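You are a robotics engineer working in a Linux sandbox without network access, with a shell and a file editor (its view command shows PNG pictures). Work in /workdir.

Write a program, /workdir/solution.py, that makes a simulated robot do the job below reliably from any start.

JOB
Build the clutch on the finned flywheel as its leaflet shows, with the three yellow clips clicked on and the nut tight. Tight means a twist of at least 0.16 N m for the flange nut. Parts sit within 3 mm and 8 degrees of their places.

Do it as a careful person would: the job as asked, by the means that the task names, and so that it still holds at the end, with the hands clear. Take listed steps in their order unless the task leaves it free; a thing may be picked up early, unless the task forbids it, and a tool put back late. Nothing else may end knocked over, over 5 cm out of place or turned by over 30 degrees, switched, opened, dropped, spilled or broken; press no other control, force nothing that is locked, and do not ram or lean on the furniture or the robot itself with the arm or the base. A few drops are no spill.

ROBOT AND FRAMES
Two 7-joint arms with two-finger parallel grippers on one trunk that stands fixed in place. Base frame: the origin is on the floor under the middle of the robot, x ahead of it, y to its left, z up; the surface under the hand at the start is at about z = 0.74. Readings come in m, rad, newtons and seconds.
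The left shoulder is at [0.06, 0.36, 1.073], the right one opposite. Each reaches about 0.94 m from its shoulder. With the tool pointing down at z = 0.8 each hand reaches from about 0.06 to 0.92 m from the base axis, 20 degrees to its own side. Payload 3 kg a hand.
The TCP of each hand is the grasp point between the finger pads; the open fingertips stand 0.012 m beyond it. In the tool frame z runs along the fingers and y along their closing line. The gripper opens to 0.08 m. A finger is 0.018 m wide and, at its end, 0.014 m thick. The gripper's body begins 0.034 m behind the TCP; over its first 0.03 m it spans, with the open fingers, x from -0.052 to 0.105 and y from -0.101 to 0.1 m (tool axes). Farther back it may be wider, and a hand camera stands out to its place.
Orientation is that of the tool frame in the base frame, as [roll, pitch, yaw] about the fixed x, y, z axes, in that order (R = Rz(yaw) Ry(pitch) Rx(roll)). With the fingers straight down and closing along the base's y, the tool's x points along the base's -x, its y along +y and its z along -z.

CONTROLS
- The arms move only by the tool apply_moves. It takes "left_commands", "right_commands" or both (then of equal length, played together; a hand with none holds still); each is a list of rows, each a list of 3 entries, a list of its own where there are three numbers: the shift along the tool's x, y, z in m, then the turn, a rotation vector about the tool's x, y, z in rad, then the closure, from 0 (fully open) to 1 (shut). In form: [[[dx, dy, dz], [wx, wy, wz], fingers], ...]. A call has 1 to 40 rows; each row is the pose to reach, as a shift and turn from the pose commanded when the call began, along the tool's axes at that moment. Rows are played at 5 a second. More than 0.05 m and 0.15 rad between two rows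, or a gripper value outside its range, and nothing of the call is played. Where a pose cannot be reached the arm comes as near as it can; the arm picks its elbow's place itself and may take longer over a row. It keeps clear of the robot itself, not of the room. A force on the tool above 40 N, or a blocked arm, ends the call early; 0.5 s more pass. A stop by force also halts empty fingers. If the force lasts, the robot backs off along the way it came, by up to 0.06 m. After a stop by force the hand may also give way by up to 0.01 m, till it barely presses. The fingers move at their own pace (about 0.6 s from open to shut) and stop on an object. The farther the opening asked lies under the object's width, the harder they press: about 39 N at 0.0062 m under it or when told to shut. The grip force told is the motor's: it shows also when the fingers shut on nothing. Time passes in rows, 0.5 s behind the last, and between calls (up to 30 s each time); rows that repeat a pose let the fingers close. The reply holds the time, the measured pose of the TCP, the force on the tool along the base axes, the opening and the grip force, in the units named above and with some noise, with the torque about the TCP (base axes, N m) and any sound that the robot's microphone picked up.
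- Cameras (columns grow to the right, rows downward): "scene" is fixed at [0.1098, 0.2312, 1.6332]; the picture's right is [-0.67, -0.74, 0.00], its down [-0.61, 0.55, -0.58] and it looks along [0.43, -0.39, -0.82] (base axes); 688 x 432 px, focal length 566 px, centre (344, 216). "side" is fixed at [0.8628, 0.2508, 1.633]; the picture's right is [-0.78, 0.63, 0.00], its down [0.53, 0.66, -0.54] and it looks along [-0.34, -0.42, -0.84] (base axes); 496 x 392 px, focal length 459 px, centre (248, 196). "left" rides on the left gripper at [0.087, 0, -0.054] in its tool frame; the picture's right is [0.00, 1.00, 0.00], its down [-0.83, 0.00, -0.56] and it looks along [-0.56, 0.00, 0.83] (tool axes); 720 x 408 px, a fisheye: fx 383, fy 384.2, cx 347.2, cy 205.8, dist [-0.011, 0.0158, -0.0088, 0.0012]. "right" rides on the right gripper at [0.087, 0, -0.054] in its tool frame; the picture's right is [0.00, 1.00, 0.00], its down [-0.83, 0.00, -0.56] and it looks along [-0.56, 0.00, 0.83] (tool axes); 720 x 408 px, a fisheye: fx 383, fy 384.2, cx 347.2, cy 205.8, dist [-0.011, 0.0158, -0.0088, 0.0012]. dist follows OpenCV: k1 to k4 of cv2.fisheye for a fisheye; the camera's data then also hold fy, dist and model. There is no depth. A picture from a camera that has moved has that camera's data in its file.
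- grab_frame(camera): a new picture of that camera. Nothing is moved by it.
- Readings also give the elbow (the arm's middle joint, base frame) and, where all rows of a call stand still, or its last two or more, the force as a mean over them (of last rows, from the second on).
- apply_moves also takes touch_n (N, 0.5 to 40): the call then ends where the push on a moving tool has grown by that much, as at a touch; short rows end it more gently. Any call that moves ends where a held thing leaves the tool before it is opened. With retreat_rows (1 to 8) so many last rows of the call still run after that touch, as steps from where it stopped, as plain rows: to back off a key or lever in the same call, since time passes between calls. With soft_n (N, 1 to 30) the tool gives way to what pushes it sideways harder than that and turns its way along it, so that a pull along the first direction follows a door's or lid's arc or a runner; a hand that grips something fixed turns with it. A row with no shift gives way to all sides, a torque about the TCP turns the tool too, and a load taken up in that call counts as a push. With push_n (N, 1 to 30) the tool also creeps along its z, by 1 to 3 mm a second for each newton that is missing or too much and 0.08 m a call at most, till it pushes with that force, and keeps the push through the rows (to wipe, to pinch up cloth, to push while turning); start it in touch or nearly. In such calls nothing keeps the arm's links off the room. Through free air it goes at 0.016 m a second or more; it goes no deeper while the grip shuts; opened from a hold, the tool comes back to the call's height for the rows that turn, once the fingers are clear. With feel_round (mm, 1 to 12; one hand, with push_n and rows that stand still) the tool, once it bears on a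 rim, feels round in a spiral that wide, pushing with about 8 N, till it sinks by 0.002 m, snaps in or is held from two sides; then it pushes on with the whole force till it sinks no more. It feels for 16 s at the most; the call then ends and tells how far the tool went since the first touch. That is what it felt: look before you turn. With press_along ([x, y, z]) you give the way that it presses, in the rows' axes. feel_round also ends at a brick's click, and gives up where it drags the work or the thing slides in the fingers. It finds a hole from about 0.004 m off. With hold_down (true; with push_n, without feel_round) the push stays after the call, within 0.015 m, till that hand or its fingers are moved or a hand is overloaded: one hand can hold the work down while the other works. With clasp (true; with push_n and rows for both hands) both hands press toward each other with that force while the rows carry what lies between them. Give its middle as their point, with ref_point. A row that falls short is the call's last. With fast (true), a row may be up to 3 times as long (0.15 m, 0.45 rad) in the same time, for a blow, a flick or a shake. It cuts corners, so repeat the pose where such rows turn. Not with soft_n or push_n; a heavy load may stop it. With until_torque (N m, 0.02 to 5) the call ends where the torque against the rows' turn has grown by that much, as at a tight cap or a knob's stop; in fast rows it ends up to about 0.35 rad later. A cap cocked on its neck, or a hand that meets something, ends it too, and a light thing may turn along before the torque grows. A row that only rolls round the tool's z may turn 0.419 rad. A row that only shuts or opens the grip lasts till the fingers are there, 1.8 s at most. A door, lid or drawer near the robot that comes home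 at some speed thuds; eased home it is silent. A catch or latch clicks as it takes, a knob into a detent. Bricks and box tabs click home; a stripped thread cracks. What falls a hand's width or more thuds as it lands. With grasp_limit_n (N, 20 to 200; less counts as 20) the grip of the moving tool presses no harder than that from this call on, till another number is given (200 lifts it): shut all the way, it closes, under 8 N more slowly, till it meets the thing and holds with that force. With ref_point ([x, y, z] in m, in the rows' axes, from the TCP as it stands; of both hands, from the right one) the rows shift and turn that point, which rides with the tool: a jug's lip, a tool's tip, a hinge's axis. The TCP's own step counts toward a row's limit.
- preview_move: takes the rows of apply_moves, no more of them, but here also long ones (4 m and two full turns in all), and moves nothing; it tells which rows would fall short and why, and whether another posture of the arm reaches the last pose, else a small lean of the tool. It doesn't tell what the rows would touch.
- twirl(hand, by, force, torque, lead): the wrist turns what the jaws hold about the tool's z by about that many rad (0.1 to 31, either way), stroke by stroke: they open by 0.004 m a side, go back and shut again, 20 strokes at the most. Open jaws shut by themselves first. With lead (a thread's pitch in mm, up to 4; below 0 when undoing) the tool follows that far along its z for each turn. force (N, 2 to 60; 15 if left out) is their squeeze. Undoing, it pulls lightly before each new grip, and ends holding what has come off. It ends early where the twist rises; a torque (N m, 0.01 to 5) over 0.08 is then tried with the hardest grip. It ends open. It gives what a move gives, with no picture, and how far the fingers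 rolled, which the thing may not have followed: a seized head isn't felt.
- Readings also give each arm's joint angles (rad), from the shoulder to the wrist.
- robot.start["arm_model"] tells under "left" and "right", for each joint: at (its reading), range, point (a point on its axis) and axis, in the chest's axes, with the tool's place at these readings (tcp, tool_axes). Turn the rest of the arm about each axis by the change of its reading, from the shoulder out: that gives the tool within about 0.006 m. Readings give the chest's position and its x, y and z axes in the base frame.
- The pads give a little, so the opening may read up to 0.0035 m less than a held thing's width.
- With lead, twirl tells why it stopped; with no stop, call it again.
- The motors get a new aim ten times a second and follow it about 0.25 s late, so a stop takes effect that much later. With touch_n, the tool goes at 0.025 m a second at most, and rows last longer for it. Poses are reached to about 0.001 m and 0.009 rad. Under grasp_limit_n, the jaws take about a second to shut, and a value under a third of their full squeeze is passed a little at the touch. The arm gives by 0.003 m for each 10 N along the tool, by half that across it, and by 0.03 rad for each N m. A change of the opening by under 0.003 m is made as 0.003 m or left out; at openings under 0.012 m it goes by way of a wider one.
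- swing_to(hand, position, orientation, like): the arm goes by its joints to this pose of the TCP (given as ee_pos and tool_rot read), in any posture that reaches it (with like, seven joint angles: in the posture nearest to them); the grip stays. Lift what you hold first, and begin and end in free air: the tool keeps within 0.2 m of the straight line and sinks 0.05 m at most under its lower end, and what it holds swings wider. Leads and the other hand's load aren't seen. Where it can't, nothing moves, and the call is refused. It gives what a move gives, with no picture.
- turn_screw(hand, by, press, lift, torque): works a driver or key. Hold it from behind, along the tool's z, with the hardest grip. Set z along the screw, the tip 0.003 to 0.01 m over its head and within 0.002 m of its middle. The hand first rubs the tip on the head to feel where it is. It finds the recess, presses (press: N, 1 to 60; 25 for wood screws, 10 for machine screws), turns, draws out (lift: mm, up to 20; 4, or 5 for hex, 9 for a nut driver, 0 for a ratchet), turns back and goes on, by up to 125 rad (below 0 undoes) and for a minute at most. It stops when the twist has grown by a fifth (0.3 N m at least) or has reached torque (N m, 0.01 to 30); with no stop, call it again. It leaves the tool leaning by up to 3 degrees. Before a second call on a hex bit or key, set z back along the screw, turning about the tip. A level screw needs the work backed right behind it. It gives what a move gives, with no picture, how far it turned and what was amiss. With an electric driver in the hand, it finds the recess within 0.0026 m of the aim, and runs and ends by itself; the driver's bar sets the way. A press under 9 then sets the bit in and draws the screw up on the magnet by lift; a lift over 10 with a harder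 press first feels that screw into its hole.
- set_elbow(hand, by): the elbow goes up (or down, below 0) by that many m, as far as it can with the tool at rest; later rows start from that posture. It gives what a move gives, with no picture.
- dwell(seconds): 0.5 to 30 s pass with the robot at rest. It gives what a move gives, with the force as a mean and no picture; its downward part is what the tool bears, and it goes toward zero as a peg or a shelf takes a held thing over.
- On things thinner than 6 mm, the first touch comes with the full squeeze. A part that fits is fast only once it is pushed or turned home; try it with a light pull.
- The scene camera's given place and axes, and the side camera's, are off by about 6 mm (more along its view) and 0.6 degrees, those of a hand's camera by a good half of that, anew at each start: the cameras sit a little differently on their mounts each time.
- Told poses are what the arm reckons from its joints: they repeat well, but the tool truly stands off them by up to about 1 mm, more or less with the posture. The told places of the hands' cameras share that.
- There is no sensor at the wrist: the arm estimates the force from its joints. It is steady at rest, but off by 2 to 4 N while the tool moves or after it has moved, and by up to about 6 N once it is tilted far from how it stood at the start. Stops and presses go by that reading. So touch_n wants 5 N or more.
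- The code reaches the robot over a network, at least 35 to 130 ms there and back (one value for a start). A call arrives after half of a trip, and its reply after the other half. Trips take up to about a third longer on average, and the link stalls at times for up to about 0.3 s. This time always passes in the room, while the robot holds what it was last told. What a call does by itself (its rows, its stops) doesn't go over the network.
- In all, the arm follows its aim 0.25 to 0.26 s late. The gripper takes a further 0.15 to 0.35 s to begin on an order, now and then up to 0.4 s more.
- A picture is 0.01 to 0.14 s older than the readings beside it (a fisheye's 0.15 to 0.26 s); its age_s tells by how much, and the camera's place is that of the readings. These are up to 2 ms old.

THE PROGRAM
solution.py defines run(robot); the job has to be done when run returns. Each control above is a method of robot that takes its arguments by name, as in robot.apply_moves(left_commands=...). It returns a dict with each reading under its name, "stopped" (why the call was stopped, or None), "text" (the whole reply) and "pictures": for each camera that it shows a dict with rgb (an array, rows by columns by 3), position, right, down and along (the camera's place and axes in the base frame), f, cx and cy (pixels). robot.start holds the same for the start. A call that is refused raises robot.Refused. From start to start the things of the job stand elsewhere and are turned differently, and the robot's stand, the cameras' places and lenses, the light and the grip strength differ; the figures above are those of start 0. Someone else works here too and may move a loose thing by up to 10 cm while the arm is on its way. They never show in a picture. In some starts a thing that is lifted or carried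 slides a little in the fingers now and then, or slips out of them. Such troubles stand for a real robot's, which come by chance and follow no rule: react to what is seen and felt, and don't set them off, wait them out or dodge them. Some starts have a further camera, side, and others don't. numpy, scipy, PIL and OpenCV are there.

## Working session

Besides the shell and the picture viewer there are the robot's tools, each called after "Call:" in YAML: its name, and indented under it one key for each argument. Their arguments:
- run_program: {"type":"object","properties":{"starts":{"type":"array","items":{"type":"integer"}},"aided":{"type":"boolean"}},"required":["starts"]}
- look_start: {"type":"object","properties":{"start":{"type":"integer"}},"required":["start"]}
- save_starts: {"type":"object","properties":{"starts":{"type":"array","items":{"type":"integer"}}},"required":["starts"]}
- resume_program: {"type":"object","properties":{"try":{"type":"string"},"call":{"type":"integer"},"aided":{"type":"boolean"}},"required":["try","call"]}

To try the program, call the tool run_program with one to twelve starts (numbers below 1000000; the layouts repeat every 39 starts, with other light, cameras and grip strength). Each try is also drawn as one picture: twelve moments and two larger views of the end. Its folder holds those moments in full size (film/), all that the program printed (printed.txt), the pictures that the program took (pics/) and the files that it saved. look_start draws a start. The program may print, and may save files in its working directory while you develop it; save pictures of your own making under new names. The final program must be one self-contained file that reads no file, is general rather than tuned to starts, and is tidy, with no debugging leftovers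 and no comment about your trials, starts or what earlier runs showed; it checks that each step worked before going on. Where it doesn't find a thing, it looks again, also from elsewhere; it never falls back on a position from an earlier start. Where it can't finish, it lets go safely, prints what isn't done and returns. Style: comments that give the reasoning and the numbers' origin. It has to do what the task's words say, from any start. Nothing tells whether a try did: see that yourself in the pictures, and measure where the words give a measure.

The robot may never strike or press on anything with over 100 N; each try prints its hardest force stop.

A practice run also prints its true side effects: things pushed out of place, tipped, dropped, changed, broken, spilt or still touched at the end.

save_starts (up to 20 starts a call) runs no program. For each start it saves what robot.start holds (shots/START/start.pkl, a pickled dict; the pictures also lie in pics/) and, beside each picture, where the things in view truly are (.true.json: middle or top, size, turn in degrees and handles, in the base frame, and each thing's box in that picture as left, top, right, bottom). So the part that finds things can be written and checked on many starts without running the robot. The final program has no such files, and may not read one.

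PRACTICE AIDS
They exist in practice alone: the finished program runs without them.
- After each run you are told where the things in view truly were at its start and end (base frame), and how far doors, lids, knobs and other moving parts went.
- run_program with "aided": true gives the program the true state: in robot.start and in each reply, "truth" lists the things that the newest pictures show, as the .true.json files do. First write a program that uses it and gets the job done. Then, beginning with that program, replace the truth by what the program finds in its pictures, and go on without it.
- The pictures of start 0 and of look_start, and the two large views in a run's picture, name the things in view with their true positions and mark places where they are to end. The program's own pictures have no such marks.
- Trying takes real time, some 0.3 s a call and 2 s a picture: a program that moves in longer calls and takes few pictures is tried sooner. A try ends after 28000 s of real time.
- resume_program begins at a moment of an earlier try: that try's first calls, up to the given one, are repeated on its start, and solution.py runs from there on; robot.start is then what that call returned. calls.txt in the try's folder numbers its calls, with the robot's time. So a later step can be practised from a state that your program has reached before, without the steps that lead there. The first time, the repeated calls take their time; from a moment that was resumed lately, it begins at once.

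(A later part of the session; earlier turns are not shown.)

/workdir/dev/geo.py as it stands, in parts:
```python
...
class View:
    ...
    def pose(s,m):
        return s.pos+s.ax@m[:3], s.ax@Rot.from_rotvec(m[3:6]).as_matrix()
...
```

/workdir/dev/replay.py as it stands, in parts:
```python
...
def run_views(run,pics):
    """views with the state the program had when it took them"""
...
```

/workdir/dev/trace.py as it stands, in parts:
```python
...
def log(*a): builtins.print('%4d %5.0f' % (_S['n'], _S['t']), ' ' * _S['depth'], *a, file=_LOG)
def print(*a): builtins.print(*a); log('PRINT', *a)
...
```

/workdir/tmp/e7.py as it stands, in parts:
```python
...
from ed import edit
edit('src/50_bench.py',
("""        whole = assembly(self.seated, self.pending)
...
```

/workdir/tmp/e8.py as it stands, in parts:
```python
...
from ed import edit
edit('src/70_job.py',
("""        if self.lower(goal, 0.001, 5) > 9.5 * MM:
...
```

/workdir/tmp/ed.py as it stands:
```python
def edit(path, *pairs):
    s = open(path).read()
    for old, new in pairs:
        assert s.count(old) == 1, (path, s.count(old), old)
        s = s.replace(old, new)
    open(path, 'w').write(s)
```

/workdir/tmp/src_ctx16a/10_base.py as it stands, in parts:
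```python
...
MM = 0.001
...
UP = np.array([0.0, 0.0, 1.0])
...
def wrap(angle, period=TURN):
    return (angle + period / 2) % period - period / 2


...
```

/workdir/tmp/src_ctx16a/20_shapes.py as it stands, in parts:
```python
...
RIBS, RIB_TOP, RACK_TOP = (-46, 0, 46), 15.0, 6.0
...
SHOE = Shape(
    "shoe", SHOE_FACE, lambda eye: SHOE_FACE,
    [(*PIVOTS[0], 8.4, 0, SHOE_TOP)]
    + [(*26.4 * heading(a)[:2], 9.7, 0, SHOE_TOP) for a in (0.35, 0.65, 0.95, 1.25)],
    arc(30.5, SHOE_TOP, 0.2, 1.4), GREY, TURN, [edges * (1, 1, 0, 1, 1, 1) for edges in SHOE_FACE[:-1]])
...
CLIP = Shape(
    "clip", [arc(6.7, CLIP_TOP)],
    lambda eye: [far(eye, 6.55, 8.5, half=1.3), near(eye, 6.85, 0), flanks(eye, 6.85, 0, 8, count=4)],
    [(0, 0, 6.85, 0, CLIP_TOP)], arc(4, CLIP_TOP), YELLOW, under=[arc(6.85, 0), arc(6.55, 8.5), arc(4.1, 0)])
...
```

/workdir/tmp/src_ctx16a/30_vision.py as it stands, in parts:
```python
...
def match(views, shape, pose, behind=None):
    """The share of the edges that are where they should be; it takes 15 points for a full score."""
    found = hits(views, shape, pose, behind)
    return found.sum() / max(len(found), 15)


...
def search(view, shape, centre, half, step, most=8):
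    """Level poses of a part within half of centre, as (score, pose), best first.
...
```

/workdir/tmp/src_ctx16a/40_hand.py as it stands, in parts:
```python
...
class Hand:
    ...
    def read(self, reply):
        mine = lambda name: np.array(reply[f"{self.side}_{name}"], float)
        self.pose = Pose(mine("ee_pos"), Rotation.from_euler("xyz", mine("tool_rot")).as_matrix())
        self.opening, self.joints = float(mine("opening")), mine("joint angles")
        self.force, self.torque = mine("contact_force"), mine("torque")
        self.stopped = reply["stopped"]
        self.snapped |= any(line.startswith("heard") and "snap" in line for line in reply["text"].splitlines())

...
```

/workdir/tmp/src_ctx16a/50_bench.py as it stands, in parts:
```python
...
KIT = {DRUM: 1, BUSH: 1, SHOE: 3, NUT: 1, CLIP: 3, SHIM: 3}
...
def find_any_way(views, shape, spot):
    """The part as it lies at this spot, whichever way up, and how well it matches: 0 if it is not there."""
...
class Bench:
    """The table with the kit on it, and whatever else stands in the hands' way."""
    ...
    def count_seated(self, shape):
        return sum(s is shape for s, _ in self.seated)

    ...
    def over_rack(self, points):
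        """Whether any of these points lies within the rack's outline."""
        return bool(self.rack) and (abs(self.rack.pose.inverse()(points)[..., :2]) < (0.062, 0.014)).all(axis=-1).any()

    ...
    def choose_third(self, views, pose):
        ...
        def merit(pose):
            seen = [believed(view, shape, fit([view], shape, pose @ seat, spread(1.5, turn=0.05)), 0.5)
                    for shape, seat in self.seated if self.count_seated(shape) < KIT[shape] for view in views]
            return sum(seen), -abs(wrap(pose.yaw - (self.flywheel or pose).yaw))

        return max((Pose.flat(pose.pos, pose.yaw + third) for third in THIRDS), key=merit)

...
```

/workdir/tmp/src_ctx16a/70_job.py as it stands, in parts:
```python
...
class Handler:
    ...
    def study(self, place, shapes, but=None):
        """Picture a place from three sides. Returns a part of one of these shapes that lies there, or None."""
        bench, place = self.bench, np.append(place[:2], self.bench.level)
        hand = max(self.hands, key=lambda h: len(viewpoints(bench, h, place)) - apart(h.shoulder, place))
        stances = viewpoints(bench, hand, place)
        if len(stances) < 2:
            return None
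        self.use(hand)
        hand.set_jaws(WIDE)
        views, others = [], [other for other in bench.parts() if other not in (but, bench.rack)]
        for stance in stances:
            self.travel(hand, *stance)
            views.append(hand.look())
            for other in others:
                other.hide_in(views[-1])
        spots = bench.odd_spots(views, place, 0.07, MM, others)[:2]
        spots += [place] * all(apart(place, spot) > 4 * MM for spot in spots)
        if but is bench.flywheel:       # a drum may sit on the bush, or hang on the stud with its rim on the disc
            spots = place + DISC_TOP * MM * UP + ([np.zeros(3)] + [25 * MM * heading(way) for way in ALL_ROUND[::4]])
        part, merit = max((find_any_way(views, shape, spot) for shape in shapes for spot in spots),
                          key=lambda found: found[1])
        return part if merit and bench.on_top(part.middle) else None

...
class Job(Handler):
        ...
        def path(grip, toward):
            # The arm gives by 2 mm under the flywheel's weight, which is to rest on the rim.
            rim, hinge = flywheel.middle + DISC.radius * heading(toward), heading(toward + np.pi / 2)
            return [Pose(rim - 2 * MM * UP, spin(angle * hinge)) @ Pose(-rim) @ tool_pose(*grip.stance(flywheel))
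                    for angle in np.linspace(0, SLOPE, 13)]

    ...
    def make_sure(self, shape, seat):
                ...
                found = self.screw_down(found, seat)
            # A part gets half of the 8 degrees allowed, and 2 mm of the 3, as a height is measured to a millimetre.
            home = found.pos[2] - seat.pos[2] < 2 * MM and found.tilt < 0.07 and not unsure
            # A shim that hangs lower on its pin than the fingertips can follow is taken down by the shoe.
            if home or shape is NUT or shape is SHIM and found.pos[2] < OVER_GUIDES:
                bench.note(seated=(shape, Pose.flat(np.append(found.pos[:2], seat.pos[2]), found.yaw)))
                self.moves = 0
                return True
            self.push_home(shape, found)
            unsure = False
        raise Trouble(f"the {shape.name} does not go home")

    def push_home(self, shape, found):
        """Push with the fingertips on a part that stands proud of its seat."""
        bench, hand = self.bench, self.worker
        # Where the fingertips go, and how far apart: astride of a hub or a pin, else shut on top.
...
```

Call:
run_program:
  starts: [202,203,204,205,206,207,208,209]

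```text
start 202: the program ran to its end; ended at 1670 s after 1226 calls; force stops 0; side effects: none; picture: runs/071_start202/film.png
truly, at the start (base frame, m): finned flywheel middle [0.633, -0.13, 0.776], turned 68.0 degrees; copper shim middle [0.595, 0.086, 0.756], turned -90.0 degrees; clutch shoe middle [0.744, -0.19, 0.746], turned 17.0 degrees; copper shim middle [0.595, 0.04, 0.756], turned -90.0 degrees; clutch shoe middle [0.718, 0.03, 0.746], turned 56.0 degrees; copper shim middle [0.601, 0.009, 0.747], turned -87.0 degrees; clutch shoe middle [0.613, 0.123, 0.746], turned -139.0 degrees; bronze bush middle [0.533, -0.113, 0.756], turned 19.0 degrees; clutch drum middle [0.691, -0.358, 0.76], turned -113.0 degrees; pivot clip middle [0.629, -0.237, 0.744], turned 54.0 degrees; pivot clip middle [0.454, -0.258, 0.744], turned 152.0 degrees; pivot clip middle [0.55, -0.277, 0.744], turned -138.0 degrees; flange nut middle [0.48, -0.002, 0.747], turned -44.0 degrees; valve cap middle [0.595, 0.281, 0.751], turned -90.0 degrees; inlet strainer middle [0.68, 0.32, 0.766], turned -90.0 degrees; valve cap middle [0.595, 0.353, 0.751], turned -90.0 degrees
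truly, at the end (base frame, m): finned flywheel middle [0.643, -0.126, 0.776], turned 51.0 degrees; copper shim middle [0.667, -0.117, 0.761], turned -3.0 degrees; clutch shoe middle [0.621, -0.126, 0.768], turned 141.0 degrees; copper shim middle [0.623, -0.11, 0.761], turned -128.0 degrees; clutch shoe middle [0.655, -0.107, 0.768], turned 21.0 degrees; copper shim middle [0.639, -0.151, 0.761], turned -76.0 degrees; clutch shoe middle [0.654, -0.146, 0.768], turned -98.0 degrees; bronze bush middle [0.643, -0.126, 0.786], turned 12.0 degrees; clutch drum middle [0.644, -0.126, 0.782], turned -42.0 degrees; pivot clip middle [0.639, -0.152, 0.778], turned 61.0 degrees; pivot clip middle [0.667, -0.117, 0.778], turned 136.0 degrees; pivot clip middle [0.623, -0.11, 0.778], turned -160.0 degrees; flange nut middle [0.643, -0.126, 0.809], turned 8.0 degrees; valve cap middle [0.595, 0.353, 0.751], turned -90.0 degrees; valve cap middle [0.595, 0.425, 0.751], turned -90.0 degrees; valve cap middle [0.595, 0.281, 0.751], turned -90.0 degrees
INJECT shim shoe [592. 104.]
Setback 1: the shim has left the fingers.
INJECT drum flywheel [ 641. -159.]
Setback 2: the drum has left the fingers.
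Setback 3: the nut has left the fingers.
Putting it back, as the nut has slid in the fingers.
Setback 4: the nut has left the fingers.
INJECT nut near 3.0 [ 631. -127.]
Setback 5: the nut has left the fingers.
Setback 6: the nut sat cocked on the stud.
The clutch is built.

start 203: the program ran to its end; ended at 1138 s after 887 calls; force stops 1, the hardest at 40 N; side effects: none; picture: runs/071_start203/film.png
truly, at the start (base frame, m): finned flywheel middle [0.575, -0.166, 0.776], turned 106.0 degrees; copper shim middle [0.595, 0.036, 0.756], turned -90.0 degrees; clutch shoe middle [0.687, -0.193, 0.746], turned 105.0 degrees; copper shim middle [0.591, 0.004, 0.747], turned -90.0 degrees; clutch shoe middle [0.72, -0.006, 0.746], turned -174.0 degrees; copper shim middle [0.598, -0.056, 0.756], turned -89.0 degrees; clutch shoe middle [0.581, -0.355, 0.746], turned 72.0 degrees; bronze bush middle [0.724, -0.083, 0.756], turned 175.0 degrees; clutch drum middle [0.684, -0.448, 0.76], turned -41.0 degrees; pivot clip middle [0.734, -0.325, 0.744], turned 105.0 degrees; pivot clip middle [0.426, -0.397, 0.744], turned -108.0 degrees; pivot clip middle [0.644, -0.278, 0.744], turned 169.0 degrees; flange nut middle [0.728, -0.259, 0.747], turned 38.0 degrees; valve cap middle [0.595, 0.231, 0.751], turned -90.0 degrees; inlet strainer middle [0.68, 0.27, 0.766], turned -90.0 degrees; air chamber middle [0.76, 0.27, 0.777], turned -90.0 degrees
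truly, at the end (base frame, m): finned flywheel middle [0.584, -0.17, 0.776], turned 89.0 degrees; copper shim middle [0.558, -0.17, 0.761], turned -96.0 degrees; clutch shoe middle [0.581, -0.148, 0.768], turned 61.0 degrees; copper shim middle [0.596, -0.192, 0.761], turned -60.0 degrees; clutch shoe middle [0.605, -0.18, 0.768], turned -61.0 degrees; copper shim middle [0.597, -0.149, 0.761], turned -85.0 degrees; clutch shoe middle [0.565, -0.184, 0.768], turned 179.0 degrees; bronze bush middle [0.584, -0.17, 0.786], turned 164.0 degrees; clutch drum middle [0.584, -0.17, 0.782], turned -32.0 degrees; pivot clip middle [0.558, -0.17, 0.778], turned 88.0 degrees; pivot clip middle [0.596, -0.193, 0.778], turned 152.0 degrees; flange nut middle [0.584, -0.17, 0.809], turned 125.0 degrees; valve cap middle [0.595, 0.375, 0.751], turned -90.0 degrees; valve cap middle [0.595, 0.303, 0.751], turned -90.0 degrees; valve cap middle [0.595, 0.231, 0.751], turned -90.0 degrees; sealing ring middle [0.68, 0.365, 0.757], turned -90.0 degrees
INJECT shim flywheel [ 530. -180.]
Setback 1: the shim has left the fingers.
INJECT clip near 5.4 [ 580. -147.]
Setback 2: the clip has left the fingers.
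INJECT nut flywheel [ 614. -189.]
Setback 3: the nut has left the fingers.
The clutch is built.

start 204: the program ran to its end; ended at 1267 s after 971 calls; force stops 0; side effects: none; picture: runs/071_start204/film.png
truly, at the start (base frame, m): finned flywheel middle [0.784, -0.006, 0.776], turned 155.0 degrees; copper shim middle [0.645, 0.086, 0.756], turned -90.0 degrees; clutch shoe middle [0.501, -0.026, 0.746], turned -177.0 degrees; copper shim middle [0.645, 0.04, 0.756], turned -90.0 degrees; clutch shoe middle [0.714, 0.198, 0.746], turned 178.0 degrees; copper shim middle [0.645, -0.006, 0.756], turned -90.0 degrees; clutch shoe middle [0.575, 0.118, 0.746], turned -118.0 degrees; bronze bush middle [0.751, -0.313, 0.756], turned -3.0 degrees; clutch drum middle [0.6, -0.371, 0.76], turned -106.0 degrees; pivot clip middle [0.81, -0.298, 0.744], turned 117.0 degrees; pivot clip middle [0.63, -0.157, 0.744], turned 58.0 degrees; pivot clip middle [0.514, -0.25, 0.744], turned -86.0 degrees; flange nut middle [0.629, -0.104, 0.747], turned 101.0 degrees; valve cap middle [0.645, 0.281, 0.751], turned -90.0 degrees; valve cap middle [0.645, 0.353, 0.751], turned -90.0 degrees; inlet strainer middle [0.73, 0.32, 0.766], turned -90.0 degrees
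truly, at the end (base frame, m): finned flywheel middle [0.734, -0.058, 0.776], turned 149.0 degrees; copper shim middle [0.76, -0.059, 0.761], turned -9.0 degrees; clutch shoe middle [0.714, -0.049, 0.768], turned 119.0 degrees; copper shim middle [0.722, -0.08, 0.761], turned -121.0 degrees; clutch shoe middle [0.753, -0.045, 0.768], turned -1.0 degrees; copper shim middle [0.723, -0.036, 0.761], turned -152.0 degrees; clutch shoe middle [0.737, -0.081, 0.768], turned -121.0 degrees; bronze bush middle [0.734, -0.058, 0.786], turned -10.0 degrees; clutch drum middle [0.735, -0.058, 0.782], turned -92.0 degrees; pivot clip middle [0.722, -0.036, 0.778], turned 51.0 degrees; pivot clip middle [0.721, -0.08, 0.778], turned 41.0 degrees; pivot clip middle [0.76, -0.059, 0.778], turned -84.0 degrees; flange nut middle [0.734, -0.058, 0.809], turned -52.0 degrees; valve cap middle [0.645, 0.353, 0.751], turned -90.0 degrees; valve cap middle [0.645, 0.425, 0.751], turned -90.0 degrees; valve cap middle [0.645, 0.281, 0.751], turned -90.0 degrees
INJECT shim rack [635.  62.]
Setback 1: the shim has left the fingers.
INJECT shim nut [621. -94.]
Setback 2: the shim has left the fingers.
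INJECT nut flywheel [704. -68.]
Setback 3: the nut has left the fingers.
The clutch is built.

start 205: the program ran to its end; ended at 966 s after 725 calls; force stops 1, the hardest at 51 N; side effects: none; picture: runs/071_start205/film.png
truly, at the start (base frame, m): finned flywheel middle [0.643, -0.252, 0.776], turned -13.0 degrees; copper shim middle [0.595, -0.014, 0.756], turned -90.0 degrees; clutch shoe middle [0.435, -0.32, 0.746], turned -53.0 degrees; copper shim middle [0.6, -0.041, 0.747], turned -73.0 degrees; clutch shoe middle [0.718, -0.053, 0.746], turned 59.0 degrees; copper shim middle [0.59, -0.104, 0.756], turned -90.0 degrees; clutch shoe middle [0.451, 0.008, 0.746], turned 5.0 degrees; bronze bush middle [0.735, -0.354, 0.756], turned 70.0 degrees; clutch drum middle [0.688, -0.435, 0.76], turned 95.0 degrees; pivot clip middle [0.759, -0.453, 0.744], turned -111.0 degrees; pivot clip middle [0.532, -0.207, 0.744], turned 172.0 degrees; pivot clip middle [0.669, -0.56, 0.744], turned -108.0 degrees; flange nut middle [0.604, -0.36, 0.747], turned 65.0 degrees; valve cap middle [0.595, 0.181, 0.751], turned -90.0 degrees; inlet strainer middle [0.68, 0.22, 0.766], turned -90.0 degrees; valve cap middle [0.595, 0.253, 0.751], turned -90.0 degrees
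truly, at the end (base frame, m): finned flywheel middle [0.562, -0.273, 0.776], turned -28.0 degrees; clutch shoe middle [0.584, -0.281, 0.768], turned -58.0 degrees; clutch shoe middle [0.559, -0.25, 0.768], turned 62.0 degrees; clutch shoe middle [0.545, -0.287, 0.768], turned -178.0 degrees; bronze bush middle [0.563, -0.273, 0.786], turned 48.0 degrees; clutch drum middle [0.563, -0.273, 0.782], turned 92.0 degrees; pivot clip middle [0.537, -0.274, 0.778], turned -122.0 degrees; flange nut middle [0.562, -0.273, 0.809], turned 56.0 degrees; valve cap middle [0.595, 0.325, 0.751], turned -90.0 degrees; valve cap middle [0.595, 0.253, 0.751], turned -90.0 degrees; valve cap middle [0.595, 0.181, 0.751], turned -90.0 degrees; sealing ring middle [0.68, 0.315, 0.757], turned -90.0 degrees; inlet strainer middle [0.68, 0.22, 0.766], turned -90.0 degrees
Setback 1: the flywheel is not where it was.
INJECT shoe flywheel [ 626. -273.]
Setback 2: the shoe has left the fingers.
INJECT shoe rack [616.  -7.]
Setback 3: the shoe has left the fingers.
The clutch is built.

start 206: the program ran to its end; ended at 1583 s after 1199 calls; force stops 0; side effects: none; picture: runs/071_start206/film.png
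truly, at the start (base frame, m): finned flywheel middle [0.719, -0.23, 0.776], turned 58.0 degrees; copper shim middle [0.644, 0.021, 0.747], turned -96.0 degrees; clutch shoe middle [0.544, -0.088, 0.746], turned 114.0 degrees; copper shim middle [0.645, -0.01, 0.756], turned -90.0 degrees; clutch shoe middle [0.59, -0.213, 0.746], turned -57.0 degrees; copper shim middle [0.645, -0.056, 0.756], turned -90.0 degrees; clutch shoe middle [0.76, -0.025, 0.746], turned 171.0 degrees; bronze bush middle [0.77, -0.089, 0.756], turned -82.0 degrees; clutch drum middle [0.707, -0.465, 0.76], turned 18.0 degrees; pivot clip middle [0.592, -0.154, 0.744], turned 3.0 degrees; pivot clip middle [0.621, -0.115, 0.744], turned 6.0 degrees; pivot clip middle [0.607, -0.469, 0.744], turned 155.0 degrees; flange nut middle [0.819, -0.343, 0.747], turned 72.0 degrees; valve cap middle [0.645, 0.231, 0.751], turned -90.0 degrees; valve cap middle [0.645, 0.303, 0.751], turned -90.0 degrees; inlet strainer middle [0.73, 0.27, 0.766], turned -90.0 degrees
truly, at the end (base frame, m): finned flywheel middle [0.724, -0.226, 0.776], turned 45.0 degrees; clutch shoe middle [0.701, -0.223, 0.768], turned 134.0 degrees; copper shim middle [0.748, -0.22, 0.761], turned -69.0 degrees; clutch shoe middle [0.733, -0.247, 0.768], turned -103.0 degrees; copper shim middle [0.706, -0.208, 0.761], turned -136.0 degrees; clutch shoe middle [0.738, -0.208, 0.768], turned 14.0 degrees; bronze bush middle [0.724, -0.226, 0.786], turned -99.0 degrees; clutch drum middle [0.725, -0.226, 0.782], turned 46.0 degrees; pivot clip middle [0.718, -0.251, 0.778], turned -12.0 degrees; pivot clip middle [0.706, -0.208, 0.778], turned -25.0 degrees; pivot clip middle [0.749, -0.22, 0.778], turned -7.0 degrees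; flange nut middle [0.724, -0.226, 0.809], turned -120.0 degrees; valve cap middle [0.645, 0.375, 0.751], turned -90.0 degrees; valve cap middle [0.645, 0.303, 0.751], turned -90.0 degrees; valve cap middle [0.645, 0.231, 0.751], turned -90.0 degrees
INJECT clip near 4.5 [ 701. -214.]
Setback 1: the clip has left the fingers.
Setback 2: a clip was not to be seen on the table.
Setback 3: a clip was not to be seen on the table.
INJECT drum near 0.6 [ 715. -226.]
Setback 4: the drum has left the fingers.
The clutch is built.

start 207: the program ran to its end; ended at 1837 s after 1304 calls; force stops 0; side effects: none; picture: runs/071_start207/film.png
truly, at the start (base frame, m): finned flywheel middle [0.679, -0.15, 0.776], turned 166.0 degrees; copper shim middle [0.645, 0.086, 0.756], turned -90.0 degrees; clutch shoe middle [0.517, -0.109, 0.746], turned -90.0 degrees; copper shim middle [0.645, 0.04, 0.756], turned -90.0 degrees; clutch shoe middle [0.798, 0.139, 0.746], turned 160.0 degrees; copper shim middle [0.645, -0.006, 0.756], turned -90.0 degrees; clutch shoe middle [0.532, -0.193, 0.746], turned 56.0 degrees; bronze bush middle [0.55, -0.357, 0.756], turned -169.0 degrees; clutch drum middle [0.772, -0.451, 0.76], turned -157.0 degrees; pivot clip middle [0.828, -0.172, 0.744], turned -15.0 degrees; pivot clip middle [0.743, -0.362, 0.744], turned 173.0 degrees; pivot clip middle [0.794, -0.009, 0.744], turned 45.0 degrees; flange nut middle [0.8, -0.236, 0.747], turned 149.0 degrees; valve cap middle [0.645, 0.281, 0.751], turned -90.0 degrees; inlet strainer middle [0.73, 0.32, 0.766], turned -90.0 degrees; valve cap middle [0.645, 0.353, 0.751], turned -90.0 degrees
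truly, at the end (base frame, m): finned flywheel middle [0.68, -0.112, 0.776], turned 166.0 degrees; copper shim middle [0.704, -0.105, 0.761], turned -71.0 degrees; clutch shoe middle [0.689, -0.133, 0.768], turned -103.0 degrees; copper shim middle [0.673, -0.137, 0.761], turned -83.0 degrees; clutch shoe middle [0.798, 0.139, 0.746], turned 160.0 degrees; copper shim middle [0.661, -0.094, 0.761], turned -135.0 degrees; clutch shoe middle [0.635, 0.089, 0.761], turned 54.0 degrees; bronze bush middle [0.55, -0.357, 0.756], turned -169.0 degrees; clutch drum middle [0.772, -0.451, 0.76], turned -157.0 degrees; pivot clip middle [0.828, -0.172, 0.744], turned -15.0 degrees; pivot clip middle [0.743, -0.362, 0.744], turned 173.0 degrees; pivot clip middle [0.794, -0.009, 0.744], turned 45.0 degrees; flange nut middle [0.8, -0.236, 0.747], turned 149.0 degrees; valve cap middle [0.645, 0.353, 0.751], turned -90.0 degrees; valve cap middle [0.645, 0.425, 0.751], turned -90.0 degrees; valve cap middle [0.645, 0.281, 0.751], turned -90.0 degrees
Setback 1: the shim has left the fingers.
Setback 2: the shoe has left the fingers.
INJECT shoe rack [633.  94.]
Setback 3: the shoe has left the fingers.
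Setback 4: the shoe is not where it was.
Setback 5: the shoe is not where it was.
Setback 6: the shoe is not where it was.
Setback 7: the flywheel has left the fingers.
Setback 8: the shoe is not where it was.
Setback 9: the shoe is not where it was.
Setback 10: a shoe was not to be seen on the table.
Setback 11: the shoe is not where it was.
Setback 12: a shoe was not to be seen on the table.
Given up, as a shoe was not to be seen on the table. Not done: 2 x shoe, 3 x clip, 1 x bush, 1 x drum, 1 x nut.

start 208: the program ran to its end; ended at 1640 s after 1224 calls; force stops 1, the hardest at 40 N; side effects: none; picture: runs/071_start208/film.png
truly, at the start (base frame, m): finned flywheel middle [0.487, -0.302, 0.776], turned -134.0 degrees; copper shim middle [0.645, 0.086, 0.756], turned -90.0 degrees; clutch shoe middle [0.817, 0.031, 0.746], turned -167.0 degrees; copper shim middle [0.645, 0.04, 0.756], turned -90.0 degrees; clutch shoe middle [0.582, 0.08, 0.746], turned -24.0 degrees; copper shim middle [0.65, 0.006, 0.751], turned -92.0 degrees; clutch shoe middle [0.747, 0.195, 0.746], turned 24.0 degrees; bronze bush middle [0.764, 0.093, 0.756], turned -61.0 degrees; clutch drum middle [0.528, -0.111, 0.76], turned -109.0 degrees; pivot clip middle [0.531, 0.007, 0.744], turned 125.0 degrees; pivot clip middle [0.844, -0.15, 0.744], turned 35.0 degrees; pivot clip middle [0.656, -0.466, 0.744], turned 61.0 degrees; flange nut middle [0.723, -0.273, 0.747], turned 40.0 degrees; valve cap middle [0.645, 0.281, 0.751], turned -90.0 degrees; inlet strainer middle [0.73, 0.32, 0.766], turned -90.0 degrees; valve cap middle [0.645, 0.353, 0.751], turned -90.0 degrees
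truly, at the end (base frame, m): finned flywheel middle [0.503, -0.3, 0.776], turned -168.0 degrees; clutch shoe middle [0.482, -0.307, 0.768], turned 164.0 degrees; copper shim middle [0.479, -0.292, 0.761], turned -107.0 degrees; clutch shoe middle [0.521, -0.314, 0.768], turned -77.0 degrees; clutch shoe middle [0.508, -0.277, 0.768], turned 41.0 degrees; clutch drum middle [0.504, -0.3, 0.782], turned -168.0 degrees; pivot clip middle [0.479, -0.292, 0.778], turned 57.0 degrees; pivot clip middle [0.509, -0.325, 0.78], turned 170.0 degrees; flange nut middle [0.503, -0.3, 0.809], turned 93.0 degrees; valve cap middle [0.645, 0.353, 0.751], turned -90.0 degrees; valve cap middle [0.645, 0.425, 0.751], turned -90.0 degrees; valve cap middle [0.645, 0.281, 0.751], turned -90.0 degrees
INJECT clip near 2.8 [ 505. -318.]
Setback 1: the clip has left the fingers.
INJECT drum nut [ 732. -272.]
Setback 2: the drum has left the fingers.
Setback 3: a nut was not to be seen on the table.
INJECT nut near 5.8 [ 492. -306.]
Setback 4: the nut has left the fingers.
Setback 5: the nut sat cocked on the stud.
The clutch is built.

start 209: the program ran to its end; ended at 1431 s after 1050 calls; force stops 0; side effects: none; picture: runs/071_start209/film.png
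truly, at the start (base frame, m): finned flywheel middle [0.548, -0.263, 0.776], turned 144.0 degrees; copper shim middle [0.645, -0.014, 0.756], turned -90.0 degrees; clutch shoe middle [0.467, -0.154, 0.746], turned 1.0 degrees; copper shim middle [0.645, -0.06, 0.756], turned -90.0 degrees; clutch shoe middle [0.666, -0.257, 0.746], turned 22.0 degrees; copper shim middle [0.645, -0.106, 0.756], turned -90.0 degrees; clutch shoe middle [0.695, -0.181, 0.746], turned -24.0 degrees; bronze bush middle [0.785, -0.202, 0.756], turned -95.0 degrees; clutch drum middle [0.538, -0.45, 0.76], turned 93.0 degrees; pivot clip middle [0.762, -0.311, 0.744], turned -107.0 degrees; pivot clip middle [0.846, -0.431, 0.744], turned 29.0 degrees; pivot clip middle [0.644, -0.325, 0.744], turned -103.0 degrees; flange nut middle [0.704, -0.069, 0.747], turned -58.0 degrees; valve cap middle [0.645, 0.181, 0.751], turned -90.0 degrees; valve cap middle [0.645, 0.253, 0.751], turned -90.0 degrees; inlet strainer middle [0.73, 0.22, 0.766], turned -90.0 degrees
truly, at the end (base frame, m): finned flywheel middle [0.553, -0.263, 0.776], turned 128.0 degrees; copper shim middle [0.549, -0.238, 0.761], turned 74.0 degrees; clutch shoe middle [0.537, -0.248, 0.768], turned 99.0 degrees; copper shim middle [0.577, -0.272, 0.761], turned -112.0 degrees; clutch shoe middle [0.575, -0.256, 0.768], turned -21.0 degrees; copper shim middle [0.533, -0.279, 0.761], turned -53.0 degrees; clutch shoe middle [0.547, -0.285, 0.768], turned -143.0 degrees; bronze bush middle [0.553, -0.263, 0.786], turned -113.0 degrees; clutch drum middle [0.553, -0.263, 0.782], turned 69.0 degrees; pivot clip middle [0.533, -0.279, 0.778], turned -114.0 degrees; pivot clip middle [0.549, -0.238, 0.778], turned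 -8.0 degrees; pivot clip middle [0.577, -0.272, 0.778], turned -109.0 degrees; flange nut middle [0.553, -0.263, 0.809], turned 176.0 degrees; valve cap middle [0.645, 0.325, 0.751], turned -90.0 degrees; valve cap middle [0.645, 0.253, 0.751], turned -90.0 degrees; valve cap middle [0.645, 0.181, 0.751], turned -90.0 degrees
INJECT shim rack [640.  -2.]
Setback 1: the shim has left the fingers.
INJECT shoe flywheel [ 492. -234.]
Setback 2: the shoe has left the fingers.
INJECT nut near 1.7 [ 551. -264.]
Setback 3: the nut has left the fingers.
The clutch is built.
```

```bash
cd /workdir && n=$(grep -n "INJECT clip" runs/071_start208/log.txt | cut -d: -f1); sed -n "$n,\$p" runs/071_start208/log.txt | grep -v "route ->" | awk '/find_fallen/{f=1} f' | awk '/prepare ->/{g=1} g' | head -42 | cut -c1-260
```

```text
 539   709  prepare -> right fw [ 486.8 -302.    -0. ] y-44.3 t0.00 m0.80 mount [ 0.2  1.5 -5.9]
 539   709  make_sure clip
 540   711   . r [ 501.4 -298.4  110.2] o80.1 g0 F [-1.1, -0.1, -1.1] Tz -0.07 e-340 swing 
 542   712    look -> pic 129 yaw 0.22 lean -0.00
 542   712    measure_flywheel -> [ 486.7 -302.2    0.1] y-44.7 t0.00 m0.83
 542   712   find_on_seat -> clip [ 0.1 -0.3  0.6] y0.0 t0.01 m0.77 
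 542   712   push_home clip
 543   714    . r [ 501.8 -298.6  110.2] o0.0 g22 F [-1.6, -0.1, -1.7] Tz -0.02 e-339  
 544   715    . r [ 462.2 -309.6  100.3] o0.0 g22 F [1.3, 1.2, -3.5] Tz -0.08 e-345 swing 
 545   718     . r [ 462.4 -308.6   55.4] o0.0 g23 F [0.4, 2.5, -1.2] Tz 0.07 e-338 {'touch_n': 6} 
 545   718    lower -> 0.3
 546   721    . r [ 462.8 -308.7   55. ] o0.0 g23 F [0.5, 1.2, -1.1] Tz 0.04 e-338 {'touch_n': 30} ['stopped in row 13 (right hand): the force on the tool changed by as much as was asked; the commanded pose now ']
 547   723    . r [ 462.5 -308.9   54.3] o30.0 g0 F [1.8, 1.0, -1.5] Tz -0.02 e-338  
 548   724    . r [ 462.4 -308.3  100.3] o30.0 g0 F [0.4, 1.8, -4.2] Tz -0.18 e-345  
 549   726   . r [ 495.7 -289.8  110.1] o30.0 g0 F [-1.8, -0.2, -2.1] Tz -0.05 e-343 swing 
 551   727    look -> pic 130 yaw 0.97 lean 0.00
 551   727    measure_flywheel -> [ 486.7 -302.2    0.1] y-44.3 t0.00 m0.81
 551   727   find_on_seat -> clip [-0.  -0.2  0.1] y-0.0 t0.00 m0.70 
 551   727  mount ======== bush
 551   727   examine bush [763.8  93.4   0.1] y-0.0 t0.00 left yaw -0.26 lean 0.00 feel 0
 552   729    . r [ 380.1 -359.9  310. ] o30.0 g0 F [-1.1, -0.8, -2.9] Tz 0.03 e-360 swing 
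 553   733    . l [763.6  93.3 100. ] o79.5 g0 F [0.9, -0.9, 0.4] Tz -0.01 e254 swing 
 555   734    look -> pic 131 yaw -0.26 lean -0.00
 555   734    locate -> True bush [763.6  92.4   0.1] y-0.0 t0.00 m0.93 
 555   734   fetch bush
 555   734    take bush [763.6  92.4   0.1] y-0.0 t0.00 left yaw -0.26 lean 0.00 feel 0
 556   736     . l [763.5  93.6 100.3] o35.6 g0 F [0.8, -0.8, 0.5] Tz -0.02 e253  
 557   737     . l [763.7  92.1  60.6] o35.6 g0 F [1.1, -1.3, 1.5] Tz 0.05 e250  
 559   738     look -> pic 132 yaw -0.26 lean 0.00
 560   739     . l [763.9  92.3  51.5] o35.6 g0 F [1.3, 0.8, 2.3] Tz 0.04 e249  
 561   740     . l [763.9  93.2  51.9] o35.6 g0 F [2.0, -0.1, 1.1] Tz -0.01 e251  
 562   741     . l [763.1  91.7  52.4] o35.6 g0 F [2.0, -0.1, 2.1] Tz 0.04 e250  
 563   743     . l [763.8  92.5  29.8] o35.6 g0 F [0.0, -1.6, 2.3] Tz 0.07 e248 {'touch_n': 8} 
 564   744     . l [763.9  92.4  29.9] o20.2 g29 F [0.3, -1.4, 2.4] Tz 0.09 e248  
 566   746     look -> pic 133 yaw -0.26 lean 0.00
 566   746       refit bush [-0.3 -0.1  0.1] m0.98
 567   747     . l [763.   93.   44.6] o20.2 g29 F [1.4, -0.7, 0.6] Tz -0.01 e250  
 567   747    put_down bush
 568   752      . l [ 459.2 -189.4   38.8] o20.2 g29 F [1.2, 0.5, 1.2] Tz -0.01 e160  
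 568   752     carry -> True
 569   753     . l [ 460.3 -189.7   30. ] o20.2 g29 F [0.4, 0.1, 3.4] Tz -0.1 e158 {'touch_n': 6} 
 570   755     . l [ 460.2 -189.7   29.1] o36.4 g0 F [0.2, -0.6, 3.5] Tz -0.1 e157  
```

```bash
cd /workdir && n=$(grep -n "INJECT shoe" runs/071_start207/log.txt | cut -d: -f1); sed -n "$n,\$p" runs/071_start207/log.txt | grep -v "route ->\|look ->\| \. [lr] " | head -90 | cut -c1-200
```

```text
 312   383   PRINT INJECT shoe rack [633.  94.]
 315   388  PRINT Setback 3: the shoe has left the fingers.
 317   390  prepare 
 317   390   survey {}
 357   433    map_out -> None
 357   433   survey -> fw [ 678.3 -150.4   -0.2] y16.0 t0.00; drum [ 771. -451.]; bush [ 549. -357.]; shoe [ 516. -110.]; shoe [796. 139.]; shoe [646. 100.]; nut [ 798. -236.]; clip [793.  -9.]; clip 
 357   433   look_at_shims -> [644.3  39.6  -0.1] y90.1 t0.00
 357   433   find_fallen spots [[625.0, 82.0], [860.0, -248.0], [990.0, 356.0]]
 361   448   locate_by_drum -> None
 361   448   locate -> True flywheel [ 679.1 -150.1   -0.3] y16.0 t0.00 m0.81 
 361   448  prepare -> right fw [ 679.1 -150.1   -0.3] y16.0 t0.00 m0.81 mount [0.6 1.7 3.8]
 361   448  mount ======== shoe
 361   448   examine shoe [501.9 -91.6  -0.2] y-89.6 t0.00 right yaw 2.14 lean 0.00 feel 0
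 364   453    locate -> True shoe [503.  -91.2  -0.2] y-89.8 t0.00 m1.00 
 364   453   take shoe [503.  -91.2  -0.2] y-89.8 t0.00 right yaw 2.13 lean 0.00 feel 0
 375   463      refit shoe [-0.3  0.  -0. ] m0.77
 377   468   carry -> True
 379   469     refit shoe [ 0. -0.  0.] m0.95
 379   469   load shoe [-3.1  1.4 16.9] shift [ 0. -0.  0.] tilt 0.01 m0.95 
 379   469   measure_flywheel -> [ 679.5 -150.3   -0.2] y15.7 t0.00 m0.96
 380   471   line_up 
 382   472      refit shoe [-0. -0.  0.] m0.89
 382   472    load shoe [-3.1  1.5 16.9] shift [-0.  0.  0.] tilt 0.01 m0.89 
 382   472    measure_flywheel -> [ 679.1 -149.8   -0.2] y15.6 t0.00 m0.92
 382   472   line_up -> goal [ 690.6 -174.3   38.1] off [-0.1  0.1 23.3]
 383   475   lower -> -0.1
 385   478   make_sure shoe
 388   480     measure_flywheel -> [ 679.6 -150.5    0.1] y15.8 t0.00 m0.89
 388   480    find_on_seat -> shoe [-0.  -0.2  1.2] y-0.7 t0.01 m0.94 
 388   480  mount ======== shoe
 388   480   examine shoe [645.5  76.5  -0.2] y51.9 t0.00 left yaw 1.46 lean -0.80 feel 0
 388   480    study ['shoe'] [646.  100.3]
 399   496       any_way shoe [637.6  87.2] [639.8  74.9  32.8] y30.1 t1.25 merit 0.00 m0.39
 399   496       any_way shoe [646.  100.3] [646.6 101.5  37.7] y-52.8 t2.03 merit 0.00 m0.37
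 399   496    study -> None
 399   496  PRINT Setback 4: the shoe is not where it was.
 399   496  prepare 
 399   496   survey {}
 438   545    map_out -> None
 438   545   survey -> fw [ 678.  -150.2   -0.2] y16.0 t0.00; drum [ 772. -451.]; bush [ 549. -358.]; shoe [796. 140.]; nut [ 798. -236.]; clip [792. -11.]; clip [ 827. -172.]; clip [ 742. -362.]
 438   545   survey {'again': True}
 505   622    map_out -> None
 505   622   survey -> fw [ 678.8 -149.3   -0.2] y14.0 t0.00; drum [ 772. -451.]; bush [ 549. -358.]; shoe [796. 140.]; shoe [646.  85.]; nut [ 798. -236.]; clip [ 741. -362.]; clip [793. -10.]; clip 
 505   622   look_at_shims -> [644.3  39.6  -0.1] y90.1 t0.00
 505   622   find_fallen spots [[860.0, -141.0], [621.0, 93.0], [860.0, -25.0], [860.0, -219.0], [288.0, 21.0], [1016.0, 99.0], [287.0, 147.0], [1048.0, -419.0], [982.0, -521.0], [985.0, -525.0], [105
 509   650   locate_by_drum -> None
 509   650   locate -> True flywheel [ 679.4 -150.2   -0.2] y16.0 t0.00 m0.85 
 509   650  prepare -> right fw [ 679.4 -150.2   -0.2] y16.0 t0.00 m0.85 mount [0.6 1.7 3.8]
 509   650  mount ======== shoe
 509   650   examine shoe [645.7  61.3  -0.2] y53.1 t0.00 no grip
 509   650    study ['shoe'] [645.7  85.1]
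 520   668       any_way shoe [636.9  88.4] [641.9  92.8  38.9] y-59.8 t2.06 merit 0.00 m0.35
 520   668       any_way shoe [645.7  85.1] [643.   90.1  41. ] y-22.6 t1.98 merit 0.00 m0.40
 520   668    study -> None
 520   668  PRINT Setback 5: the shoe is not where it was.
 520   668  prepare 
 520   668   survey {}
 559   718    map_out -> None
 559   718   survey -> fw [ 678.5 -150.1   -0.2] y16.0 t0.00; drum [ 771. -452.]; bush [ 549. -357.]; shoe [796. 140.]; nut [ 798. -236.]; clip [ 742. -362.]; clip [791. -11.]; clip [ 827. -172.]
 559   718   survey {'again': True}
 626   795    map_out -> None
 626   795   survey -> fw [ 678.4 -150.3   -0.2] y16.0 t0.00; drum [ 771. -451.]; bush [ 549. -357.]; shoe [796. 140.]; shoe [636.  78.]; nut [ 798. -236.]; clip [ 742. -362.]; clip [ 826. -172.]; cli
 626   795   look_at_shims -> [644.3  39.6  -0.1] y90.1 t0.00
 626   795   find_fallen spots [[860.0, -39.0], [860.0, -246.0], [860.0, 20.0], [1016.0, 98.0], [1042.0, 101.0], [288.0, 154.0], [1048.0, -419.0], [1055.0, 190.0], [978.0, -521.0], [1055.0, 210.0], [1
 630   825   locate_by_drum -> None
 630   825   locate -> True flywheel [ 679.3 -150.4   -0.3] y16.0 t0.00 m0.84 
 630   825  prepare -> right fw [ 679.3 -150.4   -0.3] y16.0 t0.00 m0.84 mount [0.6 1.7 3.8]
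 630   825  mount ======== shoe
 630   825   examine shoe [635.8  54.3  -0.2] y51.5 t0.00 no grip
 630   825    study ['shoe'] [636.4  78.1]
 641   843       any_way shoe [637.8  87.5] [640.5  65.   16.1] y130.4 t3.11 merit 0.00 m0.37
 641   843       any_way shoe [636.4  78.1] [651.7  80.7 -10.4] y-105.1 t1.97 merit 0.00 m0.34
 641   843    study -> None
 641   843  PRINT Setback 6: the shoe is not where it was.
 641   843  prepare 
 641   843   survey {}
 680   891    map_out -> None
 680   891   survey -> fw [ 678.6 -150.2   -0.2] y16.0 t0.00; drum [ 771. -451.]; bush [ 549. -358.]; shoe [796. 139.]; nut [ 798. -236.]; clip [ 743. -362.]; clip [793. -11.]; clip [ 828. -172.]
 680   891   survey {'again': True}
 748   972    map_out -> None
 748   972   survey -> fw [ 679.1 -149.3   -0.2] y14.0 t0.00; drum [ 771. -451.]; bush [ 550. -358.]; shoe [796. 139.]; nut [ 799. -236.]; clip [ 744. -362.]; clip [ 826. -172.]; clip [792. -10.]
 748   972   look_at_shims -> [644.3  39.6  -0.1] y90.1 t0.00
 748   972   find_fallen spots [[646.0, 85.0], [611.0, 90.0], [633.0, 94.0], [860.0, -51.0], [860.0, -35.0], [860.0, -225.0], [860.0, 55.0], [972.0, 98.0], [1018.0, 98.0], [1042.0, 102.0], [288.0, 150
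 748   972    study ['shoe'] [ 860. -225.]
 758  1002       any_way shoe [ 860. -225.] [ 857.3 -221.5   33.7] y33.3 t2.51 merit 0.00 m0.51
 758  1002    study -> None
 758  1002    study ['shoe'] [860.  -51.3]
 765  1018       any_way shoe [860.  -51.3] [867.9 -53.2  29. ] y-107.9 t1.66 merit 0.00 m0.55
 765  1018    study -> None
 765  1018    study ['shoe'] [646.   85.3]
```

```bash
cd /workdir && grep "survey ->\|prepare ->\|locate -> .* flywheel" runs/071_start208/log.txt | cut -c1-100 | head -8; python3 - <<'E'
import sys; sys.path.insert(0,'tmp'); from ed import edit
edit('src/50_bench.py',
('''                    for shape, seat in self.seated if self.count_seated(shape) < KIT[shape] for view in views]
            return sum(seen), -abs(wrap(pose.yaw - (self.flywheel or pose).yaw))

''','''                    for shape, seat in borne if sum(s is shape for s, _ in borne) < KIT[shape] for view in views]
            return sum(seen), -abs(wrap(pose.yaw - (self.flywheel or pose).yaw))

        borne = self.seated + [self.pending] * bool(self.pending)
'''))
edit('src/70_job.py',
('''        if but is bench.flywheel:       # a drum may''','''        spots += [spot + RIB_TOP * MM * UP for spot in spots if bench.over_rack(spot)]
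        if but is bench.flywheel:       # a drum may'''),
('''            self.push_home(shape, found)
            unsure = False
''','''            self.push_home(shape, found)
            # If there is still no snap, another clip may be the loose one: the flywheel's thirds look alike.
            for other, there in bench.seated:
                if unsure and other is CLIP and not hand.snapped:
                    self.push_home(CLIP, there)
            unsure = False
'''))
E
sed -n "/study \['shoe'\] \[646.  100.3\]/,/study ->/p" runs/071_start207/log.txt | grep "look ->"; cat > tmp/d2.py <<'E'
import sys,time,re
exec(open('/workdir/dev/replay.py').read())
run=sys.argv[1]
lines=open('runs/%s/log.txt'%run).read().split('\n')
for i,l in enumerate(lines):
    if "study ['shoe']" in l:
        pics=[];spots=[]
        for m in lines[i+1:]:
            if 'study ->' in m: break
            if 'look -> pic' in m: pics.append(int(re.search(r'pic (\d+)',m).group(1)))
            if 'any_way' in m: spots.append(np.array(re.search(r'\[(.*?)\]',m).group(1).split(),float)*MM)
        vs=run_views('runs/'+run,pics)
        if not vs: continue
        b=Bench(); b.rack=vs[0].rack
        for s in spots:
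            s=np.append(s,vs[0].d['level'])
            if not b.over_rack(s): continue
            p,me=find_any_way(vs,SHOE,s+RIB_TOP*MM*UP)
            print(pics,(s/MM).round(),((p.middle)/MM).round(1),'t%.2f merit %.2f'%(p.pose.tilt,me),[round(float(match([v],SHOE,p.pose)),2) for v in vs])
E
python3 tmp/d2.py 071_start207
```

```text
  40    42   survey -> fw [ 488. -301.    0.] y72.0 t0.00; drum [ 529. -111.]; bush [765.  94.]; sho
  50    69   locate -> True flywheel [ 487.4 -302.2   -0. ] y75.4 t0.00 m0.77 
  59    82  prepare -> right fw [ 486.7 -302.3    0.1] y75.8 t0.00 m0.79 mount [ 0.2  1.5 -5.9]
 451   586   survey -> fw [ 486.9 -300.9    0.1] y76.0 t0.00; drum [ 528. -111.]; bush [764.  94.]; 
 518   660   survey -> fw [ 487.  -301.3    0.1] y-44.0 t0.00; drum [ 527. -111.]; bush [764.  93.];
 539   709   locate -> True flywheel [ 486.8 -302.    -0. ] y-44.3 t0.00 m0.80 
 539   709  prepare -> right fw [ 486.8 -302.    -0. ] y-44.3 t0.00 m0.80 mount [ 0.2  1.5 -5.9]
 676   876   survey -> fw [ 487.  -300.8    0.1] y-44.0 t0.00; drum [ 732. -271.]
 393   488     look -> pic 101 yaw -1.84 lean -0.00
 396   492     look -> pic 102 yaw -0.52 lean 0.00
 399   496     look -> pic 103 yaw 0.79 lean -0.00
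[101, 102, 103] [638.  87. 740.] [635.2  90.5 754.8] t0.00 merit 0.86 [0.64, 0.87, 0.96]
[101, 102, 103] [646. 100. 740.] [641.5  94.8 762.4] t2.63 merit 0.00 [0.44, 0.27, 0.32]
[138, 139, 140] [637.  88. 740.] [635.   90.3 754.8] t0.00 merit 0.90 [0.76, 0.92, 0.94]
[138, 139, 140] [646.  85. 740.] [654.5  85.6 772.8] t2.06 merit 0.00 [0.33, 0.29, 0.15]
[175, 176, 177] [638.  88. 740.] [635.2  90.1 754.8] t0.00 merit 0.94 [0.73, 0.94, 0.94]
[175, 176, 177] [636.  78. 740.] [634.9  86.4 766.3] t3.13 merit 0.00 [0.42, 0.4, 0.5]
[216, 217, 218] [637.  87. 740.] [635.1  90.4 754.8] t0.00 merit 0.92 [0.84, 0.92, 0.88]
[216, 217, 218] [646.  85. 740.] [639.7  90.1 754.8] t0.00 merit 0.58 [0.6, 0.54, 0.59]
[219, 220, 221] [638.  88. 740.] [635.4  90.2 754.8] t0.00 merit 0.91 [0.71, 0.84, 0.93]
[244, 245, 246] [638.  87. 740.] [635.   90.4 754.8] t0.00 merit 0.92 [0.88, 0.87, 0.98]
[244, 245, 246] [632. 100. 740.] [633.2  92.1 762.3] t2.78 merit 0.00 [0.32, 0.38, 0.35]
[244, 245, 246] [645.  85. 740.] [640.2  89.9 754.8] t0.00 merit 0.00 [0.51, 0.51, 0.55]
[260, 261, 262] [637. 100. 740.] [637.8  91.5 751.8] t0.18 merit 0.00 [0.34, 0.29, 0.68]
[260, 261, 262] [638.  86. 740.] [635.3  90.2 754.8] t0.00 merit 0.77 [0.45, 0.85, 0.91]
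[260, 261, 262] [646. 101. 740.] [634.3  94.9 764.7] t1.06 merit 0.00 [0.38, 0.22, 0.11]
[327, 328, 329] [638.  87. 740.] [635.1  90.2 754.8] t0.00 merit 0.87 [0.72, 0.84, 0.95]
[327, 328, 329] [639. 101. 740.] [639.3  98.  766.4] t3.13 merit 0.00 [0.48, 0.36, 0.34]
```

```bash
cd /workdir && grep -B16 "flywheel has left" runs/071_start207/log.txt | grep -v "route ->" | cut -c1-230; grep -B3 "passed its limit\|hardest" runs/071_start20[358]/log.txt | cut -c1-250; grep -c "leant\|blocked\|other arm\|out of reach" runs/071*/log.txt
```

```text
 809  1113    find_on_seat -> shoe None m0.29 None
 809  1113   tip_flywheel 
 809  1113    take flywheel [ 679.  -150.1    0.1] y15.9 t0.00 right yaw 0.02 lean 0.00 feel 0
 810  1115     . r [ 692.4 -144.4  110.2] o25.6 g0 F [-0.3, -0.5, -0.7] Tz 0.05 e-277  
 811  1117     . r [ 679.1 -149.9  100.4] o25.6 g0 F [0.5, -1.8, -0.4] Tz 0.07 e-278 swing 
 812  1117     . r [ 678.9 -150.5   96.4] o25.6 g0 F [-0.2, -0.3, -2.1] Tz 0.25 e-279  
 814  1118     look -> pic 229 yaw 0.02 lean 0.00
 815  1119     . r [ 679.3 -150.3   89. ] o25.6 g0 F [-1.4, -1.0, -1.8] Tz 0.17 e-278  
 816  1122     . r [ 678.9 -150.2   56. ] o25.6 g0 F [-0.5, -0.5, -0.6] Tz 0.16 e-274 {'touch_n': 8} 
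 817  1123     . r [ 678.8 -150.2   55.9] o11.5 g34 F [-1.7, -1.4, -1.3] Tz 0.07 e-274  
 819  1124     look -> pic 230 yaw 0.02 lean 0.00
 819  1124       refit flywheel [-0.3 -0.1 -0.1] m0.88
 820  1126     . r [ 678.8 -149.7   71. ] o11.5 g34 F [-0.4, -0.7, -6.4] Tz -0.21 e-276  
 821  1127    . r [ 679.3 -150.2   56.2] o11.5 g34 F [-1.0, -0.6, -4.8] Tz 0.18 e-272  
 822  1130    . r [677.8 -92.9  72.7] o0.0 g27 F [-0.2, -1.0, -2.8] Tz 0.04 e-154  ['stopped in row 13 (right hand): the held thing left the tool; the commanded pose is now the measured one']
 822  1130  PRINT Setback 7: the flywheel has left the fingers.
runs/071_start203/log.txt- 686   845     . r [ 578.6 -165.8  100.9] o39.6 g0 F [0.5, 2.2, 0.4] Tz 0.05 e-291 swing 
runs/071_start203/log.txt- 687   847      . r [ 578.8 -165.9   62.3] o39.6 g0 F [0.3, 0.4, 1.9] Tz 0.06 e-286 {'touch_n': 6} 
runs/071_start203/log.txt- 687   847     lower -> 0.2
runs/071_start203/log.txt: 688   848     . r [ 578.8 -165.7   59.2] o39.6 g0 F [0.1, 0.9, 2.2] Tz 0.09 e-285 {'push_n': 28} ['stopped in row 4 (right hand): the force on the tool passed its limit at 40 N (the readings are from after the']
--
runs/071_start205/log.txt- 473   599   line_up -> goal [ 560.4 -243.7   49.5] off [ 0.3 -0.  10.6]
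runs/071_start205/log.txt- 474   602    . r [ 560.9 -243.7   52.9] o12.6 g41 F [0.0, -0.4, -0.5] Tz 0.02 e-304 {'touch_n': 5} ['stopped in row 10 (right hand): the force on the tool changed by as much as was asked; the commanded pose now ']
runs/071_start205/log.txt- 474   602   lower -> 3.4
runs/071_start205/log.txt: 475   604   . r [ 560.9 -243.3   48.5] o12.6 g41 F [-0.3, -1.5, 1.0] Tz 0.05 e-302 {'touch_n': 28} ['heard: snap', 'stopped in row 11 (right hand): the force on the tool passed its limit at 51 N (the readings are from after
--
runs/071_start208/log.txt- 215   281    put_down shoe
runs/071_start208/log.txt- 216   286      . l [ 439.7 -192.    28.9] o22.1 g30 F [1.6, 1.1, -1.3] Tz -0.11 e86  
runs/071_start208/log.txt- 216   286     carry -> True
runs/071_start208/log.txt: 217   288     . l [ 441.8 -195.1   22.2] o19.9 g29 F [2.3, 1.0, 5.4] Tz -0.1 e83 {'touch_n': 6} ['stopped in row 4 (left hand): the force on the tool passed its limit at 40 N (the readings are from after the ']
runs/071_start202/log.txt:0
runs/071_start203/log.txt:0
runs/071_start204/log.txt:0
runs/071_start205/log.txt:0
runs/071_start206/log.txt:0
runs/071_start207/log.txt:0
runs/071_start208/log.txt:0
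runs/071_start209/log.txt:0
```

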